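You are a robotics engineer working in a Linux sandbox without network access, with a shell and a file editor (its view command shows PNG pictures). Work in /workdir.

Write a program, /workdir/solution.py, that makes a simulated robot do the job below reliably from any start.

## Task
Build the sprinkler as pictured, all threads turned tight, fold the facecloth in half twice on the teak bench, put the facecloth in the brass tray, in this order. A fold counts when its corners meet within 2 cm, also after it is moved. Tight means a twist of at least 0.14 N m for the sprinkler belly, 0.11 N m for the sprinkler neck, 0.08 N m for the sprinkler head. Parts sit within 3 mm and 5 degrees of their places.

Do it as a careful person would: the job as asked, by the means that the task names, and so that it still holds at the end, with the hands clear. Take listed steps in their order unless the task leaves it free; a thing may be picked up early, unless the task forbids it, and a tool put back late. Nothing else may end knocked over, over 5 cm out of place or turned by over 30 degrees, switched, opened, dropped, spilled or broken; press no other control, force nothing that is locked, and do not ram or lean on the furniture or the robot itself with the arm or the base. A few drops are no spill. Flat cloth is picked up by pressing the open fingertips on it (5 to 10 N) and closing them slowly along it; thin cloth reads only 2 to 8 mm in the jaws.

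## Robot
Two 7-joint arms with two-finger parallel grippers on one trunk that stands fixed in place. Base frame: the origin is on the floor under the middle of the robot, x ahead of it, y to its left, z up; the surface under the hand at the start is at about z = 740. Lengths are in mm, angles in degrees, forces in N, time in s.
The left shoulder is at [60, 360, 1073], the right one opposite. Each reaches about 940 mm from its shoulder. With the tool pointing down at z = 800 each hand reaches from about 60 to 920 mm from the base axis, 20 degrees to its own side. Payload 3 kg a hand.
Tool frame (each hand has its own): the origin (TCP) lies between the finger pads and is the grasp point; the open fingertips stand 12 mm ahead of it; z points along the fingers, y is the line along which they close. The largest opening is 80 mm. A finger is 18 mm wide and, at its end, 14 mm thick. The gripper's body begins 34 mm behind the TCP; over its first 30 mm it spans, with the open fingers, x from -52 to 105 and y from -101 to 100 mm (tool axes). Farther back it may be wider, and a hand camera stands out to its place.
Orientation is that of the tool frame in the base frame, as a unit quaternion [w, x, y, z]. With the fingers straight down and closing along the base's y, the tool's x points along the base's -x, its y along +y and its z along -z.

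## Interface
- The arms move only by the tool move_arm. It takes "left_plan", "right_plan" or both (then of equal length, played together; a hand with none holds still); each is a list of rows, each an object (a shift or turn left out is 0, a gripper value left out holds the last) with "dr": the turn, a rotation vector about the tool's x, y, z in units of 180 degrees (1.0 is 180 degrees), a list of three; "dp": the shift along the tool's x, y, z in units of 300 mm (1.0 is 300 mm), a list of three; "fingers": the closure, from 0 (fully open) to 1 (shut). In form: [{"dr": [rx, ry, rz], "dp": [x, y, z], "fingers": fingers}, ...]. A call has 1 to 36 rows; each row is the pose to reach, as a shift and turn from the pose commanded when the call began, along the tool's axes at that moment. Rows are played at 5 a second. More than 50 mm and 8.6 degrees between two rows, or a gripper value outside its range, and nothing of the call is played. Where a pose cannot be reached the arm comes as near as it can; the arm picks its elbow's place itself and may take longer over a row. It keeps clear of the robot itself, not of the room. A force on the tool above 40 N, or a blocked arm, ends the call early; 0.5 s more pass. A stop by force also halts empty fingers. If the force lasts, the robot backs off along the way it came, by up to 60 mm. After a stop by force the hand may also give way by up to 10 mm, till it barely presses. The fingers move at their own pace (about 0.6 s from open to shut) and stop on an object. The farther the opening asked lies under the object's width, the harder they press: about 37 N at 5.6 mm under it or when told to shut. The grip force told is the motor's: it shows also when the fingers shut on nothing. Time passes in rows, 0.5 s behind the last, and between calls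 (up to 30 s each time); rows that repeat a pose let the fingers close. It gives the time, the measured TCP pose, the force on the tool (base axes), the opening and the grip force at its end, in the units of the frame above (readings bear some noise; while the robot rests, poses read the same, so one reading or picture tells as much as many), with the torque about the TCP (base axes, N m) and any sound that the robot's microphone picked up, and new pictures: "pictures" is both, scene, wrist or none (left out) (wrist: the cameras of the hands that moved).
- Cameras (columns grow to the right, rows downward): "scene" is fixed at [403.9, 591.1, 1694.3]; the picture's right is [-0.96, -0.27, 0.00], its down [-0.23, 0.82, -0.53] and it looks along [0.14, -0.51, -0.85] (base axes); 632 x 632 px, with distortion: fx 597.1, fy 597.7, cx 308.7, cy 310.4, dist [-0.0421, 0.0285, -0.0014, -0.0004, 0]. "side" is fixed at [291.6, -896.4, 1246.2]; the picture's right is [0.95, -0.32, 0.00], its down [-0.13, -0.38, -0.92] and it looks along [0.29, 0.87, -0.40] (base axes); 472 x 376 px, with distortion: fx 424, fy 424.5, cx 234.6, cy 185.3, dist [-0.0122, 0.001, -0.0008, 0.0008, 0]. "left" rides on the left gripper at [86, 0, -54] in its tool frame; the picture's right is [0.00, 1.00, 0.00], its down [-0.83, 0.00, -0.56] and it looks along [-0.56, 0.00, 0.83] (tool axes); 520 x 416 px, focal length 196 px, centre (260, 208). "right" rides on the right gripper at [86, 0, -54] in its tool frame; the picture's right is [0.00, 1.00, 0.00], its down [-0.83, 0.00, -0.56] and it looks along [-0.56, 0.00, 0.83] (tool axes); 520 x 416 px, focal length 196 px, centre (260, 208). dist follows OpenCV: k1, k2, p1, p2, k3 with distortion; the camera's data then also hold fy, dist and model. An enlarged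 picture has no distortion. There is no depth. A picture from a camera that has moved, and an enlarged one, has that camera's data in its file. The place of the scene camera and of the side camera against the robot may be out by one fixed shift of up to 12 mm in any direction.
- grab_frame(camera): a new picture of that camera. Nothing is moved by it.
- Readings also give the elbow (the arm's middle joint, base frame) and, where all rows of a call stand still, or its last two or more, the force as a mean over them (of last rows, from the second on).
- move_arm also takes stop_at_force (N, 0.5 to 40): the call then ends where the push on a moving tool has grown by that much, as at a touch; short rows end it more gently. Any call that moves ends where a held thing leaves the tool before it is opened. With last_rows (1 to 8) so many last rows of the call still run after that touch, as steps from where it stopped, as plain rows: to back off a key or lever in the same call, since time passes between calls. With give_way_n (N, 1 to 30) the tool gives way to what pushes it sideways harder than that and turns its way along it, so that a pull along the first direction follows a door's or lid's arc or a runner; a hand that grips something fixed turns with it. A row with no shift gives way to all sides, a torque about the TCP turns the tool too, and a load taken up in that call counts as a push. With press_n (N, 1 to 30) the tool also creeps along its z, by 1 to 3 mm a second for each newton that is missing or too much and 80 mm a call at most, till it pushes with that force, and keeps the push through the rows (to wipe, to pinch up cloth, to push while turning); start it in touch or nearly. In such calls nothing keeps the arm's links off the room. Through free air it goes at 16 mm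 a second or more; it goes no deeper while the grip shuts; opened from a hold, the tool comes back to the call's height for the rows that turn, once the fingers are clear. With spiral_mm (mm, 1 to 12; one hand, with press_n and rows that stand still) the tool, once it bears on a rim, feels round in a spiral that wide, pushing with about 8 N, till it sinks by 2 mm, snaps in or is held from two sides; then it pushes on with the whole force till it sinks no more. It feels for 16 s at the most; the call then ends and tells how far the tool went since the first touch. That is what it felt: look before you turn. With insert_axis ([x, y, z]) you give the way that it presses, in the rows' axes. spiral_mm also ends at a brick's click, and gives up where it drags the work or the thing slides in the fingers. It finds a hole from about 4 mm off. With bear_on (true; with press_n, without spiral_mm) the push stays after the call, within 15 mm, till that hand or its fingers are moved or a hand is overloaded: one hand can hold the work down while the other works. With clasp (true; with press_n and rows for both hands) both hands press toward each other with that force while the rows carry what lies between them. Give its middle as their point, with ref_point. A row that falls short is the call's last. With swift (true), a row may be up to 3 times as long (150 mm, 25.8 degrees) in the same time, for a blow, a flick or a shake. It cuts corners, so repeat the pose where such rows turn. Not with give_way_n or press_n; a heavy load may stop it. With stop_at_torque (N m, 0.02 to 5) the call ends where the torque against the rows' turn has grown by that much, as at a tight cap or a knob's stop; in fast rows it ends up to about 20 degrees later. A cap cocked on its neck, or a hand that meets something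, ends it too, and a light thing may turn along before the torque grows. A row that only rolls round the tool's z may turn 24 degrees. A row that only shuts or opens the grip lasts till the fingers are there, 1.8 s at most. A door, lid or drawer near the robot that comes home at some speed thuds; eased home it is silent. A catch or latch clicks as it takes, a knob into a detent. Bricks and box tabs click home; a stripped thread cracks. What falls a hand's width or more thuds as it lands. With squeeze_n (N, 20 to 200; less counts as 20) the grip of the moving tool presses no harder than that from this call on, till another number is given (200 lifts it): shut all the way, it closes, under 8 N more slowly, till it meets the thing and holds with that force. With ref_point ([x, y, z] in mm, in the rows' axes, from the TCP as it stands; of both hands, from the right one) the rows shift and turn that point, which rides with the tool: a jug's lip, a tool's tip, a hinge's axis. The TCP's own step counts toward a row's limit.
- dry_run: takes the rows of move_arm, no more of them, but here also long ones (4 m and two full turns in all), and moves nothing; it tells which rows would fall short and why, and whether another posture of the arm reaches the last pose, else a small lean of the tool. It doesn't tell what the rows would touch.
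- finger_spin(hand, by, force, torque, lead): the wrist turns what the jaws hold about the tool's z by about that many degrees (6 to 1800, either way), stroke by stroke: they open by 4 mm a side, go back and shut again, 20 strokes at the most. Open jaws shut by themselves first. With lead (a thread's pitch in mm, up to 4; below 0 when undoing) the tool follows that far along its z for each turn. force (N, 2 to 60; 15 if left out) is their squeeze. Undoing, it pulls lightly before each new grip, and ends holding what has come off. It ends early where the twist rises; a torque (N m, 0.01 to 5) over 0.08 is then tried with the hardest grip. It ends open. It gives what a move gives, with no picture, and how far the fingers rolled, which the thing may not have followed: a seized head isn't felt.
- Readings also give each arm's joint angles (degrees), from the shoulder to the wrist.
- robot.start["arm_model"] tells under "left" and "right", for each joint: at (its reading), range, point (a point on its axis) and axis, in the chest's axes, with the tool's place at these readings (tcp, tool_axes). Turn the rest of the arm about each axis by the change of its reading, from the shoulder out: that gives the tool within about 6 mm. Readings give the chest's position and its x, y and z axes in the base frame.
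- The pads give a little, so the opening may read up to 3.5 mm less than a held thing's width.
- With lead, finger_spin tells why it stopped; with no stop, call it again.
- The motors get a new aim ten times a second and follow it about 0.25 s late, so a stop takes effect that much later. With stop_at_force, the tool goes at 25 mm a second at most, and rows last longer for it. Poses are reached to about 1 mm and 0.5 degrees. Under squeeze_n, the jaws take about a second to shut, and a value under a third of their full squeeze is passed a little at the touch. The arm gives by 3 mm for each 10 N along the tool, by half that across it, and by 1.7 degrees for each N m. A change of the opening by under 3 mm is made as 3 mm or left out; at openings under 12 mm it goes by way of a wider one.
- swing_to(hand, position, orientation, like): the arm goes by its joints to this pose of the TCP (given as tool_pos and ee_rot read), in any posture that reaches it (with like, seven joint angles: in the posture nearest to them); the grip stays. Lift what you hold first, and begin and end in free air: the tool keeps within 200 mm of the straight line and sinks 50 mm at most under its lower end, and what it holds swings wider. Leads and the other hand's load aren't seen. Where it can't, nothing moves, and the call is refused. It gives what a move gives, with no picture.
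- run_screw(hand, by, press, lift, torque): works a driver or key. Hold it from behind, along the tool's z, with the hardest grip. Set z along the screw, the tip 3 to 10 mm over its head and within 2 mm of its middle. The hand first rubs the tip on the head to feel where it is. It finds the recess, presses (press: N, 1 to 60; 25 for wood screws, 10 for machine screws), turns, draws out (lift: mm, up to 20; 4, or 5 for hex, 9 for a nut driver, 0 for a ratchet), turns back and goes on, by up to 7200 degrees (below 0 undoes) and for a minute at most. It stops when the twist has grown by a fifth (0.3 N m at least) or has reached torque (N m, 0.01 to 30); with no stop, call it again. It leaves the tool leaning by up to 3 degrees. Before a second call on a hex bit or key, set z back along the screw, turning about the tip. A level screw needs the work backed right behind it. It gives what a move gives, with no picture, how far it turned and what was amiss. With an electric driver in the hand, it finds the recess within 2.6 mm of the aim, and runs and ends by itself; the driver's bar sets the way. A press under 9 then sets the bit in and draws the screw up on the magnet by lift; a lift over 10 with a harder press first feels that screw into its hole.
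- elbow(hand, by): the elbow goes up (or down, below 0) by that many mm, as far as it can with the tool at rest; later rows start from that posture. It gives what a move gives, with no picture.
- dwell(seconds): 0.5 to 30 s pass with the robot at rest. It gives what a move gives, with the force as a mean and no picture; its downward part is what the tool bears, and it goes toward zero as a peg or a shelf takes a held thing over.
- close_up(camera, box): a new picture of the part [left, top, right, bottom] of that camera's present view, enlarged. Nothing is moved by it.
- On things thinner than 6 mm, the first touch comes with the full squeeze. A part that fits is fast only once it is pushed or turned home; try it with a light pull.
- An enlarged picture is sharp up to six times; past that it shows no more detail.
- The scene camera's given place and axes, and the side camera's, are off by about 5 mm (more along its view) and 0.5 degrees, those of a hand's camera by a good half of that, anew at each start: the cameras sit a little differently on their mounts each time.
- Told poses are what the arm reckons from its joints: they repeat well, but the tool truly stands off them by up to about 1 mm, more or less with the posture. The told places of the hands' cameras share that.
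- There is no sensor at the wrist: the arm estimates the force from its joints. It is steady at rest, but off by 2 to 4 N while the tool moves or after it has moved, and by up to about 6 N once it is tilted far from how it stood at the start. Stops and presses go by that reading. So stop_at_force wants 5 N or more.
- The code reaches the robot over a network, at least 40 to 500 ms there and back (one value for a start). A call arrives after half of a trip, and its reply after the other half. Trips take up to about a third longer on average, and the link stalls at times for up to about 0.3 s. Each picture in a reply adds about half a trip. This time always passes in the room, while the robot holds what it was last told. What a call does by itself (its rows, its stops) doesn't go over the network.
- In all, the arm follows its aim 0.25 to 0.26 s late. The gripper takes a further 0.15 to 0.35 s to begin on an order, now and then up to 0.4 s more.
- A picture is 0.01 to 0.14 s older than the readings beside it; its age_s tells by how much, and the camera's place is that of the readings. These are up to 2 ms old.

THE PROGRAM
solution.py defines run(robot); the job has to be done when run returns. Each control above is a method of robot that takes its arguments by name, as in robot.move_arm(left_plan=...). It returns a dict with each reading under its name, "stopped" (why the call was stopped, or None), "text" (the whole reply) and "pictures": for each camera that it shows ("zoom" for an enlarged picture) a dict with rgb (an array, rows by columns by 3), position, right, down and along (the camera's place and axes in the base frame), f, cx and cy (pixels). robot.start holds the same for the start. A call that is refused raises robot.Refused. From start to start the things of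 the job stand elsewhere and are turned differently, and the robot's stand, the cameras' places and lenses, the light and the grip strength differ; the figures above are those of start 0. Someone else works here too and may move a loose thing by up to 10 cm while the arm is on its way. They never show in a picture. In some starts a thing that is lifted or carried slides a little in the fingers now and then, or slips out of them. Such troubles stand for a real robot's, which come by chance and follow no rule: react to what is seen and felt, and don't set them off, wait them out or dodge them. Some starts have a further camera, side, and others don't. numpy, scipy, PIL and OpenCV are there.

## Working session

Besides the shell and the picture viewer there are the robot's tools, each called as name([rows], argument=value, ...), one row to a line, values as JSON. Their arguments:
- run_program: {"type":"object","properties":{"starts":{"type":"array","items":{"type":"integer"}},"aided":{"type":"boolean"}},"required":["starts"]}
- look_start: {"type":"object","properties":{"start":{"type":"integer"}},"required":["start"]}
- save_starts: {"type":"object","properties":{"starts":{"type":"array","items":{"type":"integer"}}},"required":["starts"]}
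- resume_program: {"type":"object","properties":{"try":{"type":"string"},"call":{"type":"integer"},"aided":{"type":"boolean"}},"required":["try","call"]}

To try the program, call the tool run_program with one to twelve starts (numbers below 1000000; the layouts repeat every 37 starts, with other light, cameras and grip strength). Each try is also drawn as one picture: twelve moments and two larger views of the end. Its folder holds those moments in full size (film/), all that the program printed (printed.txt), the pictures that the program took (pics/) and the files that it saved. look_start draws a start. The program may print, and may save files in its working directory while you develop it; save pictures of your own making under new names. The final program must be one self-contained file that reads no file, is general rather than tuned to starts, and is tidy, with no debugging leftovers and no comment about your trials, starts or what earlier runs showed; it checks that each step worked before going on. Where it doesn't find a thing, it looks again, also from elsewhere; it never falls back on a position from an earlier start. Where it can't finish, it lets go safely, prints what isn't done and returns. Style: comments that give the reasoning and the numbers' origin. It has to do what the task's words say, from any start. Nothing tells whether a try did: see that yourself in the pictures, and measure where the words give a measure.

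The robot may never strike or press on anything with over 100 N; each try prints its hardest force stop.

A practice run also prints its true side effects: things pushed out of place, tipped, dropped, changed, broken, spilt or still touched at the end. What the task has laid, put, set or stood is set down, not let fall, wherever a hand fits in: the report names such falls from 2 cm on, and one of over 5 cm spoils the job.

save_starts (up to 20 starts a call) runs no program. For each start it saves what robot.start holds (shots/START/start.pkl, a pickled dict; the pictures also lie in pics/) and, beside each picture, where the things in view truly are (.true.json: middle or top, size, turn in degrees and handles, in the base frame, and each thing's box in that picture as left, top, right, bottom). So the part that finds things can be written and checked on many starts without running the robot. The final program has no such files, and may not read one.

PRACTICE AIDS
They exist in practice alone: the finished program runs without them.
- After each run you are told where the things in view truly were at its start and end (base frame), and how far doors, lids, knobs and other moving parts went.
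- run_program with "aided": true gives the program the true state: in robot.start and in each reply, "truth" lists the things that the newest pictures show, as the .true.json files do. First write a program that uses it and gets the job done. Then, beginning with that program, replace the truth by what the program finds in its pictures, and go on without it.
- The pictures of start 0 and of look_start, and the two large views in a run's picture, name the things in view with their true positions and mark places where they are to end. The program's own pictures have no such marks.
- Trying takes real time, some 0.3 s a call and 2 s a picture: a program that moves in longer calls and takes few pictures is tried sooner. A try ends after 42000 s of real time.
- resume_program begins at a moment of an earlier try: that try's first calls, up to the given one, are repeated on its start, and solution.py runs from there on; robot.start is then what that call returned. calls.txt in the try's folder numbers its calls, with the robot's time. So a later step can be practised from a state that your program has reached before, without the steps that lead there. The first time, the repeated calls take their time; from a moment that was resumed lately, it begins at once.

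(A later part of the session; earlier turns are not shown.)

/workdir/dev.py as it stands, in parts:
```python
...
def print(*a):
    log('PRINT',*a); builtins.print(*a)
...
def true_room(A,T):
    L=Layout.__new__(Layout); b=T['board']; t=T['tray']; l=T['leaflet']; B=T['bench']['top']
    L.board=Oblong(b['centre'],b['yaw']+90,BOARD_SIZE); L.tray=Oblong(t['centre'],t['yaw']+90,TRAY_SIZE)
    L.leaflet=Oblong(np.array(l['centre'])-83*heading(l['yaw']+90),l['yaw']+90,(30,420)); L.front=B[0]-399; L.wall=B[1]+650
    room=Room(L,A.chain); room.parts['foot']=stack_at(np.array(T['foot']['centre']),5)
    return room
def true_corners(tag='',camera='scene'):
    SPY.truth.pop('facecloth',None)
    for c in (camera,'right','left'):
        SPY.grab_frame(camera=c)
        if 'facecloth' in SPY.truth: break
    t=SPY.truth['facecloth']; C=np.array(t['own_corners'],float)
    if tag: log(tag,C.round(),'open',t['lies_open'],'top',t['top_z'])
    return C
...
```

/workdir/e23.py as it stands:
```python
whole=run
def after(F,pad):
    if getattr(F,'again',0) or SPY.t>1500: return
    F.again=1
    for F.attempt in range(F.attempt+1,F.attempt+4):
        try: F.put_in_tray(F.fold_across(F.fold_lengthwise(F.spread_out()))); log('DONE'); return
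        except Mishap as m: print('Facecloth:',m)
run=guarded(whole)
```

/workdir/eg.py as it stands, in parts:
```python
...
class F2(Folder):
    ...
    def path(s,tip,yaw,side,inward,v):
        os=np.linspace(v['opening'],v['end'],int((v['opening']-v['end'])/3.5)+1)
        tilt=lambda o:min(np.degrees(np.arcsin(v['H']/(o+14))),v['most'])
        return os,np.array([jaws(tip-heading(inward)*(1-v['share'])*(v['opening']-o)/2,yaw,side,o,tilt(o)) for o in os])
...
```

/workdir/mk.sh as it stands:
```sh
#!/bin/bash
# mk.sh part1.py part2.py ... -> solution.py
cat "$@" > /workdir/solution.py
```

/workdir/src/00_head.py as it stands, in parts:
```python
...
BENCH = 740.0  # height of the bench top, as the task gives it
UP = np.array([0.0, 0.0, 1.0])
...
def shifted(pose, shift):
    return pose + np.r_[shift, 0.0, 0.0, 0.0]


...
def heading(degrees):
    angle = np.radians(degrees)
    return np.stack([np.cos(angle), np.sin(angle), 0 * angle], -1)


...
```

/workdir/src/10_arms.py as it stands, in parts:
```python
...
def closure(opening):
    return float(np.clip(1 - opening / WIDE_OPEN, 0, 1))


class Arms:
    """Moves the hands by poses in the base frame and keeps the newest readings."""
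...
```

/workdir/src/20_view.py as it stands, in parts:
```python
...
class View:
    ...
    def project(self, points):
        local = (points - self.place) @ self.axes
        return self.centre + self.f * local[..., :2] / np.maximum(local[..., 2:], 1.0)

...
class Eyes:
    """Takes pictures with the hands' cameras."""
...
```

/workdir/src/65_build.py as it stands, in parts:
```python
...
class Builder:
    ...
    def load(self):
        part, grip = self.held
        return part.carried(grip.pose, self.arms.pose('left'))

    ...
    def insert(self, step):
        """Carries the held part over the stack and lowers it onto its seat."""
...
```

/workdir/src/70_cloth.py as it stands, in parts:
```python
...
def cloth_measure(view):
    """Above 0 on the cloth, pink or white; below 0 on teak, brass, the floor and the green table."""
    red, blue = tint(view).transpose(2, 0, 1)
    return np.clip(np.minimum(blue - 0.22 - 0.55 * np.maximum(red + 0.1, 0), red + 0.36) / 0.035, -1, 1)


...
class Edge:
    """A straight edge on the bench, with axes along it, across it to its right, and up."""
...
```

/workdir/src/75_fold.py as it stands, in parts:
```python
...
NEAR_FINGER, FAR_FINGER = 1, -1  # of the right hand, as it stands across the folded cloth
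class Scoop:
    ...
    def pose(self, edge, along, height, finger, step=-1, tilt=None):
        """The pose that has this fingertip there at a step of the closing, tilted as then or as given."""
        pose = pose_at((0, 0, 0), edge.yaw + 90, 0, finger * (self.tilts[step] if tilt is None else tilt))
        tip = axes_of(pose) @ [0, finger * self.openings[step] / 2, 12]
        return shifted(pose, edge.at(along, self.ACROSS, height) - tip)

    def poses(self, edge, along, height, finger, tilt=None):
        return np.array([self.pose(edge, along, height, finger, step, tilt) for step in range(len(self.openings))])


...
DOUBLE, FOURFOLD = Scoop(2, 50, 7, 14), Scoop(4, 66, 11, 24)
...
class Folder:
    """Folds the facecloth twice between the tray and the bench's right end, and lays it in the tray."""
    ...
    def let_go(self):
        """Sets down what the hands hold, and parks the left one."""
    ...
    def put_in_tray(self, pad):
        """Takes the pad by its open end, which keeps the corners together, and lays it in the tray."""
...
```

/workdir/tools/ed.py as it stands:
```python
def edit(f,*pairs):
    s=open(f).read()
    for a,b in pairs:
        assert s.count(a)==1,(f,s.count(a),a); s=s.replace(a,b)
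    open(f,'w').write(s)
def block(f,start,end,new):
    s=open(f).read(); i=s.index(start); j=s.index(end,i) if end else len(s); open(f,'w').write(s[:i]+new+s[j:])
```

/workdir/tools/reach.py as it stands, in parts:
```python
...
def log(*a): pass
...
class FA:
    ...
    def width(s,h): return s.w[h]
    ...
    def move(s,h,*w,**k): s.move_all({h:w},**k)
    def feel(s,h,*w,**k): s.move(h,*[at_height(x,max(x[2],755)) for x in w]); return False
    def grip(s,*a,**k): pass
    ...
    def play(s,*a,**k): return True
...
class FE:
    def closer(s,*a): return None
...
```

```bash
cd /workdir && grep -ln "def resumed" *.py *.txt 2>/dev/null; grep -h "def resumed" -A14 *.py | head -20; sed -n 40,80p tools/reach.py | cut -c1-260; grep -n "swung" -B6 runs/051_start8/log.txt | head -12 | cut -c1-160
```

```text
eg.py
def resumed(R,watch=True):
    R.grab_frame(camera='scene'); A=Arms(R); E=Eyes(A); T=dict(R.truth)
    if 'leaflet' not in T: T['leaflet']=dict(centre=[T['board']['centre'][0]+400,T['board']['centre'][1],0],yaw=-90)
    room=true_room(A,T); F=F2(A,E,room); F.calibrated=True
    A.yaw_near['right']=70
    C=true_corners(); a=C[:,2].argmin(); F.order=[a,a^1,3-(a^1),3-a]
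    return F,C[a]
def tray_place(F):
    t=F.room.layout.tray; a=t.centre+np.array([-100,70])@t.axes; return Edge(a,a+198*t.axes[0])
def watch_from(F,edge,along=20):
    F.watch=edge.at(along,30)
    F.go('left',pose_at(edge.at(along-20,-200,200),edge.yaw-90,-20)); F.arms.move('left',pose_at(edge.at(along-20,-170,55),edge.yaw-90,-25))
BASE=dict(opening=70,clear=5,end=17,H=16.5,most=18,share=1,push=10,across=70,above=2,drag=0,over=-18)
        if abs((P[3]-P[0])@unit(np.cross(P[4]-P[0],UP)))<=60: return
        for _ in range(200):
            P,ax,_=c.forward(s.q[h]); J=np.c_[np.cross(ax,P[7]-P[:7])/300,ax].T; n=np.linalg.svd(J)[2][-1]
            g=(np.cross(ax[:3],P[3]-P[:3])[:,2])@n[:3]; q=c.track(s.q[h]+np.sign(g)*n*1.5,s.p[h][None])
            if not q or c.forward(q[0])[0][3][2]<=P[3][2] or P[3][2]>z0+100: break
            s.q[h]=q[0]
    def play(s,*a,**k): return True
    def open_slowly(s,*a,**k): pass
    def rows(s,*a): return []
    def swing(s,h,like):
        like=np.array(like,float); P,_,T=CH[h].forward(like); e=(Rotation.from_matrix(T)*Rotation.from_matrix(FINGERS_DOWN)).as_euler('ZYX',degrees=True)
        q=CH[h].track(like,steps_through([np.r_[P[7],e],s.p[h]]))[-1]
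        for t in np.linspace(0,1,9): s.note('swing',-norm(CH[h].forward(s.q[h]+t*(q-s.q[h]))[0][7]-s.p[h][:3]))
        s.q[h]=q; s.sw=True
    def unwind(s,h): s.q[h]=CH[h].track(CH[h].told,steps_through([pose_at(S0[h+'_tool_pos']),s.p[h]]))[-1]
def check(*a): pass
def stripe_shown(*a): return 1
TA=float(sys.argv[4]) if len(sys.argv)>4 else 0
WAY=float(sys.argv[3]) if len(sys.argv)>3 else -135
class F2(Folder):
    def holds(s,h): return False
    def pinch(s,h,*a): s.arms.w[h]=a[2].least+1; Folder.pinch(s,h,*a); return True
    def find_tail(s,*k):
        e=s.strip_edge(); return Edge(e.at(TA,25),e.at(TA+397,25)),0
    def pick_up(s):
        straighten(s.arms,s.room,'right',25)
        s.go('right',pose_at((s.front+300,s.end+230,1100),pitch=15)); s.take_corner('right',Corner(np.array([s.front+350,s.end+200,740]),36,1),[130]); s.arms.move('right',leaned('right',pose_at((s.front+310,s.end+170,1260),s.arms.pose('right')[3])))
        s.k=getattr(s,'k',0)+1; return Corner(0,WAY+s.arms.pose('right')[3],1) if s.k>1 else None
    def scoop_up(s,sc,edge,along,finger):
        s.arms.w['right']=sc.least+1; Folder.scoop_up(s,sc,edge,along,finger); s.arms.move('right',*sc.poses(edge,along,sc.pile,finger)); return True
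    def let_down(s,sc,P): s.arms.move('right',*P[::-1]); Folder.let_down(s,sc,P)
    def inspect(s,edge,*h):
        try: Folder.inspect(s,edge,*h)
        except AttributeError: pass
        return edge
    def corner_near(s,h,spot,reach,ways): return Corner(s.trail_line().at(DA,100) if reach==150 else spot,np.mean(ways),1)
class FE:
    def closer(s,*a): return None
    def whole(s,*a): return None
for k in (map(int,sys.argv[1].split(',')) if len(sys.argv)>1 and sys.argv[1]!='all' else range(37)):
    R=ROOMS[k]; A=FA(R); F=F2(A,FE(),R); find_tray=lambda v:R.layout.tray; F.calibrated=True
31- 222 #99   pinched right 50 z 17 -2.7 w 8.4 q6 69.7
32- 222 #100    T scooped [[359 10 4] [365 4 36] [3 5 8] [5 -0 3]] max 362 open 0.49 top 37
33- 226 #102    T arch [[193 10 133] [190 3 165] [3 5 8] [5 -0 3]] max 190 open 0.31 top 165
34- 238 #108   piece [[-9 1] [198 -6] [-4 140] [197 138]] 1 L [207 201] W [139 144] rough 1.3
35- 238 #108    T piece [[4 7 28] [-11 3 14] [0 2 8] [4 4 3]] max 16 open 0.27 top 35
36- 241 #110    tray err [1 1] 0.25
37: 244 #112   swung [-90.8 53.1 95.9 143.6 -62.3 64.4 -24.7] [493.6 -322.3 930.3 73 0.14 -0.18]
--
89- 632 #269   pinched right 50 z 16.8 -1.9 w 7.4 q6 69.8
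90- 632 #270    T scooped [[359 6 7] [361 4 37] [3 -5 7] [6 -1 3]] max 358 open 0.49 top 37
91- 637 #272    T arch [[194 7 135] [193 6 165] [3 -5 7] [6 -1 3]] max 191 open 0.31 top 165
92- 648 #278   piece [[-7 -0] [199 -3] [-3 138] [197 140]] 1 L [206 200] W [138 143] rough 1.2
```

```bash
cd /workdir && python3 - <<'E'
import sys; sys.path.insert(0,'tools')
from ed import *
edit('tools/reach.py',("class FE:\n    def closer(s,*a): return None","def cloth_measure(v): return -np.ones((9,9))\nclass FE:\n    def project(s,p): return np.ones(p.shape[:-1]+(2,))\n    def closer(s,*a): return s"))
edit('tools/reach.py',("        except AttributeError: pass","        except Exception as e: assert not isinstance(e,Mishap),e"))
E
python3 tools/reach.py 1,7,8,10,18,29 50 -135 | cut -c1-420
cat > e24.py <<'E'
@guarded
def run(R):
    R.grab_frame(camera='scene'); A=Arms(R); E=Eyes(A); T=dict(R.truth)
    if 'leaflet' not in T: T['leaflet']=dict(centre=[T['board']['centre'][0]+400,T['board']['centre'][1],0],yaw=-90)
    room=true_room(A,T); F=Folder(A,E,room); F.calibrated=True; A.yaw_near['right']=70
    C=true_corners(); c=C[C[:,2].argmin()]
    try: F.put_in_tray(Edge(c,c+198*heading(-19))); log('DONE')
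    except Mishap as m: print(m)
    F.let_go()
E
./mk.sh src/*.py dev.py ef.py e24.py
```

```text
1 {}
7 {}
8 {}
10 {}
18 {}
29 {}
```

resume_program(try="051_start8", call=108, aided=true)

```text
start 8: the program ran to its end; ended at 302 s after 40 calls; force stops 4, the hardest at 58 N; side effects: none; picture: runs/054_start8/film.png
truly, at the start (base frame, mm): sprinkler foot middle [486.0, 247.0, 769.0], turned 90.0 degrees; sieve thimble middle [304.0, 350.0, 752.0], turned -159.0 degrees; petal collar middle [567.0, 356.0, 755.0], turned -159.0 degrees; sprinkler belly middle [572.0, 251.0, 776.0], turned 172.0 degrees; sprinkler neck middle [457.0, 167.0, 761.0], turned -38.0 degrees; sprinkler head middle [296.0, 164.0, 753.0], turned 156.0 degrees; facecloth middle [590.0, -379.0, 761.0], its own corners [[573.0, -278.0, 772.0], [662.0, -291.0, 743.0], [643.0, -340.0, 749.0], [469.0, -396.0, 749.0]], 27% lying open; teak bench top [683.0, 128.0, 740.0], turned -90.0 degrees; towel tray top [524.0, -41.0, 744.0], turned -94.0 degrees; sprinkler leaflet middle [815.0, 180.0, 873.0], turned -83.0 degrees; sprinkler board middle [492.0, 269.0, 745.0], turned -88.0 degrees; brass tray middle [524.0, -41.0, 749.0], turned -94.0 degrees
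truly, at the end (base frame, mm): sprinkler foot middle [486.0, 247.0, 769.0], turned 90.0 degrees; sieve thimble middle [304.0, 350.0, 752.0], turned -159.0 degrees; petal collar middle [567.0, 356.0, 755.0], turned -159.0 degrees; sprinkler belly middle [572.0, 251.0, 776.0], turned 172.0 degrees; sprinkler neck middle [457.0, 167.0, 761.0], turned -38.0 degrees; sprinkler head middle [296.0, 164.0, 753.0], turned 156.0 degrees; facecloth middle [514.0, -37.0, 756.0], its own corners [[430.0, 22.0, 769.0], [413.0, 28.0, 758.0], [415.0, 24.0, 750.0], [419.0, 28.0, 747.0]], 26% lying open; teak bench top [683.0, 128.0, 740.0], turned -90.0 degrees; towel tray top [524.0, -41.0, 744.0], turned -94.0 degrees; brass tray middle [524.0, -41.0, 749.0], turned -94.0 degrees; sprinkler board middle [492.0, 269.0, 745.0], turned -88.0 degrees; sprinkler leaflet middle [815.0, 180.0, 873.0], turned -83.0 degrees
```

```bash
cd /workdir && cut -c1-200 runs/054_start8/log.txt; tail -12 tools/reach.py | cut -c1-300; python3 - <<'E'
import pickle,numpy as np
st,mv=pickle.load(open('/workdir/runs/054_start8/moves.pkl','rb'))
for n,name,kw,r in mv:
    if kw.get('press_n'): print(n,len(kw['right_plan']),r['stopped'] and r['stopped'][:90],r['right_tool_pos'],r['right_grip_width'],r['right_contact_force'],r['right_finger_force'],[l for l in r['text'].split('\n') if l.startswith(('hardest','stops so'))])
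E
python3 tools/p.py 3 520 416 054_start8:24,35,36
```

```text
 241 #4    tray err [2.5 3] 0.25
 248 #7   swung [-91.2 53 95 142.4 -61.8 64.1 -24.4] [500.4 -333.1 930.1 70.8 -0.23 0.12]
 249 #9   piece [[-11 -3] [193 -11] [-5 134] [193 132]] 1 L [204 198] W [137 143] rough 1.2
 249 #9    T piece [[0 3 28] [-15 -1 14] [-4 -2 8] [0 0 3]] max 16 open 0.27 top 35
 256 #13    ! [stopped in row 2 (right hand): the force on the tool passed its limit at 40 N (the readings are from after the stop); the commanded pose is now the measured one]
 259 #15    ! [stopped in row 2 (right hand): the force on the tool passed its limit at 57 N (the readings are from after the stop); the commanded pose is now the measured one]
 261 #17    ! [stopped in row 2 (right hand): the force on the tool passed its limit at 48 N (the readings are from after the stop); the commanded pose is now the measured one]
 263 #19    ! [stopped in row 2 (right hand): the force on the tool passed its limit at 58 N (the readings are from after the stop); the commanded pose is now the measured one]
 268 #21   pinched right 66 z 19.5 -0.99 w 15.2 q6 48
 268 #22    T scooped [[42 9 52] [43 1 15] [44 2 18] [46 4 6]] max 8 open 0.24 top 56
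 271 #24   left behind 0
 271 #25    T lifted [[113 9 174] [114 2 135] [115 2 138] [117 6 126]] max 8 open 0.15 top 175
 295 #34   piece [[-11 9] [188 -6] [2 145] [195 136]] 0.99 L [199 193] W [136 142] rough 1.4
 295 #34    T piece [[2 16 29] [-15 12 18] [-13 15 10] [-10 11 7]] max 18 open 0.26 top 39
 296 #37    tray err [2.5 4] 0.25
 296 #37 DONE
class FE:
    def project(s,p): return np.ones(p.shape[:-1]+(2,))
    def closer(s,*a): return s
    def whole(s,*a): return None
for k in (map(int,sys.argv[1].split(',')) if len(sys.argv)>1 and sys.argv[1]!='all' else range(37)):
    R=ROOMS[k]; A=FA(R); F=F2(A,FE(),R); find_tray=lambda v:R.layout.tray; F.calibrated=True
    try:
        F.put_in_tray(F.fold_across(F.fold_lengthwise(F.spread_out()))); F.let_go()
    except Mishap as e:
        import traceback; print('MISHAP',e,[f.name for f in traceback.extract_tb(e.__traceback__)][1:])
    lim={'q6':25,'swing':-120,'reach left':15,'reach right':15,'link':40,'hand':28,'arms':50,'joint left':8,'joint right':8}
    print(k,{a:b for a,b in A.worst.items() if b[0]<lim.get(a,1)})
12 3 None [391.2, -242.2, 761.2] 66.0 [-2.3, -2.2, 9.7] 0.0 []
13 20 stopped in row 2 (right hand): the force on the tool passed its limit at 40 N (the reading [391.7, -242.7, 761.4] 57.4 [1.2, -0.8, 1.6] 1.0 ['stops so far: 1, the hardest at 40 N']
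14 3 None [392.7, -242.8, 760.7] 59.2 [3.7, -2.6, 10.7] 0.1 ['stops so far: 1, the hardest at 40 N']
15 18 stopped in row 2 (right hand): the force on the tool passed its limit at 57 N (the reading [392.3, -242.7, 761.1] 49.6 [2.2, -1.4, 2.1] 0.9 ['stops so far: 2, the hardest at 57 N']
16 3 None [392.9, -242.9, 759.9] 46.8 [1.8, -2.8, 11.0] 0.5 ['stops so far: 2, the hardest at 57 N']
17 15 stopped in row 2 (right hand): the force on the tool passed its limit at 48 N (the reading [394.8, -243.5, 760.6] 41.2 [0.7, 0.1, 2.8] 0.7 ['stops so far: 3, the hardest at 57 N']
18 3 None [395.0, -243.6, 760.3] 40.9 [0.4, -0.7, 9.1] 0.1 ['stops so far: 3, the hardest at 57 N']
19 13 stopped in row 2 (right hand): the force on the tool passed its limit at 58 N (the reading [399.8, -244.8, 761.0] 34.1 [0.6, -0.4, 2.8] 0.3 ['stops so far: 4, the hardest at 58 N']
20 3 None [399.9, -244.9, 760.7] 34.1 [-0.6, -0.2, 9.7] 0.0 ['stops so far: 4, the hardest at 58 N']
21 11 None [412.4, -248.1, 762.4] 15.2 [-2.8, 1.6, 9.4] 38.8 ['stops so far: 4, the hardest at 58 N']
```

View /workdir/v/a.png

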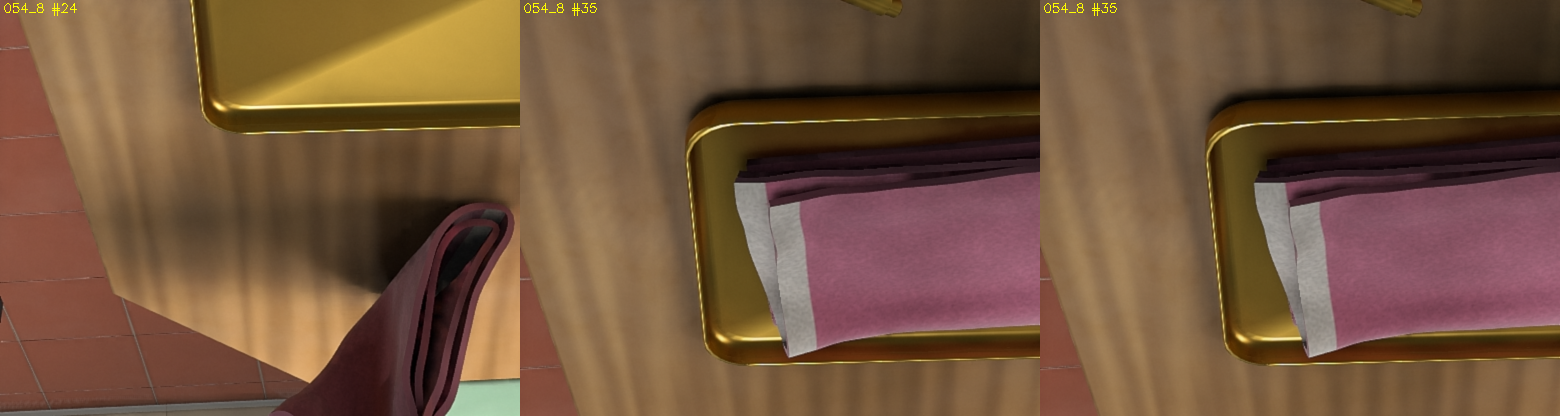

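```bash
cd /workdir && cat > e25.py <<'E'
@guarded
def run(R):
    A=Arms(R); A.yaw_near['right']=70; p=A.pose('right')
    pad=Edge(np.zeros(3),heading(p[3]-90)); s=(p-FOURFOLD.pose(pad,61,76.5,FAR_FINGER,0))[:3]; pad=Edge(s,s+198*heading(p[3]-90))
    def trial(name,press=10,less=0,rowpress=True,n=8,hold=False,**opt):
        S=FOURFOLD; poses=np.array([S.pose(pad,61,S.pile,1*FAR_FINGER,k,S.tilts[k]-less) for k in range(len(S.openings))])
        A.move('right',shifted(poses[0],UP*25),opening=66,**opt); A.feel('right',shifted(poses[0],UP)); A.grip(['right'],66,press_n=press)
        poses[:,2]+=A.pose('right')[2]-poses[0,2]
        rows=A.rows('right',np.vstack([poses[0],poses[:n]])); op=S.openings[1:n+2]*(not hold)+66*hold
        ok=A.play({'right':[{**r,'fingers':closure(o)} for r,o in zip(rows,op)]},**({'press_n':press} if rowpress else {}))
        log(name,ok,poses[0,2]-BENCH,A.width('right'),A.reply['right_contact_force'],[l for l in A.reply['text'].split('\n') if l.startswith('hardest')])
        A.move('right',shifted(A.pose('right'),UP*25))
    trial('base',n=4); trial('nojaw',n=4,hold=True); trial('less1.5',less=1.5,n=4); trial('less3',less=3,n=4); trial('press5',press=5,n=4); trial('norowpress',rowpress=False,n=4)
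    trial('squeeze',n=4,squeeze_n=60); trial('squeeze2',n=4,squeeze_n=30); trial('base',n=4,squeeze_n=200)
E
./mk.sh src/*.py dev.py ef.py e25.py; sed -n 118,120p runs/054_start8/calls.txt
```

```text
118 250.8 s move_arm
119 253.9 s move_arm
120 255.1 s move_arm
```

resume_program(try="051_start8", call=115, aided=true)

```text
start 8: the program ran to its end; ended at 307 s after 45 calls; force stops 2, the hardest at 63 N; side effects: face towel is still touched; picture: runs/055_start8/film.png
truly, at the start (base frame, mm): sprinkler foot middle [486.0, 247.0, 769.0], turned 90.0 degrees; sieve thimble middle [304.0, 350.0, 752.0], turned -159.0 degrees; petal collar middle [567.0, 356.0, 755.0], turned -159.0 degrees; sprinkler belly middle [572.0, 251.0, 776.0], turned 172.0 degrees; sprinkler neck middle [457.0, 167.0, 761.0], turned -38.0 degrees; sprinkler head middle [296.0, 164.0, 753.0], turned 156.0 degrees; facecloth middle [590.0, -379.0, 761.0], its own corners [[573.0, -278.0, 772.0], [662.0, -291.0, 743.0], [643.0, -340.0, 749.0], [469.0, -396.0, 749.0]], 27% lying open; teak bench top [683.0, 128.0, 740.0], turned -90.0 degrees; towel tray top [524.0, -41.0, 744.0], turned -94.0 degrees; sprinkler leaflet middle [815.0, 180.0, 873.0], turned -83.0 degrees; sprinkler board middle [492.0, 269.0, 745.0], turned -88.0 degrees; brass tray middle [524.0, -41.0, 749.0], turned -94.0 degrees
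truly, at the end (base frame, mm): sprinkler foot middle [486.0, 247.0, 769.0], turned 90.0 degrees; sieve thimble middle [304.0, 350.0, 752.0], turned -159.0 degrees; petal collar middle [567.0, 356.0, 755.0], turned -159.0 degrees; sprinkler belly middle [572.0, 251.0, 776.0], turned 172.0 degrees; sprinkler neck middle [457.0, 167.0, 761.0], turned -38.0 degrees; sprinkler head middle [296.0, 164.0, 753.0], turned 156.0 degrees; facecloth middle [436.0, -299.0, 754.0], its own corners [[375.0, -232.0, 804.0], [373.0, -233.0, 785.0], [361.0, -216.0, 746.0], [366.0, -221.0, 743.0]], 26% lying open; teak bench top [683.0, 128.0, 740.0], turned -90.0 degrees; towel tray top [524.0, -41.0, 744.0], turned -94.0 degrees; brass tray middle [524.0, -41.0, 749.0], turned -94.0 degrees; sprinkler board middle [492.0, 269.0, 745.0], turned -88.0 degrees; sprinkler leaflet middle [815.0, 180.0, 873.0], turned -83.0 degrees
```

```bash
cd /workdir && cut -c1-130 runs/055_start8/log.txt
```

```text
 252 #4 base True 21.4 47.7 [-5.8 -2.1 10.7] []
 259 #9    ! [stopped in row 5 (right hand): the force on the tool passed its limit at 63 N (the readings are from after the stop)
 259 #9 nojaw False 21.2 66.3 [-0.1 -1.9 5.3] []
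 265 #14 less1.5 True 20.4 48.4 [-3.3 -0.4 8.6] []
 272 #19 less3 True 21 47.4 [0.6 -1.8 10.2] []
 278 #24 press5 True 21.7 46.5 [0.6 -0.3 4.7] []
 284 #29    ! [stopped in row 2 (right hand): the force on the tool passed its limit at 40 N (the readings are from after the stop
 284 #29 norowpress False 21.3 56.1 [1.3 0.7 1.5] []
 291 #34 squeeze True 21.6 46.5 [-3.3 -1.1 12.9] []
 299 #39 squeeze2 True 22.1 45.9 [-1.6 1.4 6.8] []
 306 #44 base True 22.2 47.4 [-2.1 1.8 8.1] []
```

```bash
cd /workdir && ./mk.sh src/*.py dev.py ef.py e23.py
```

```text
(no output)
```

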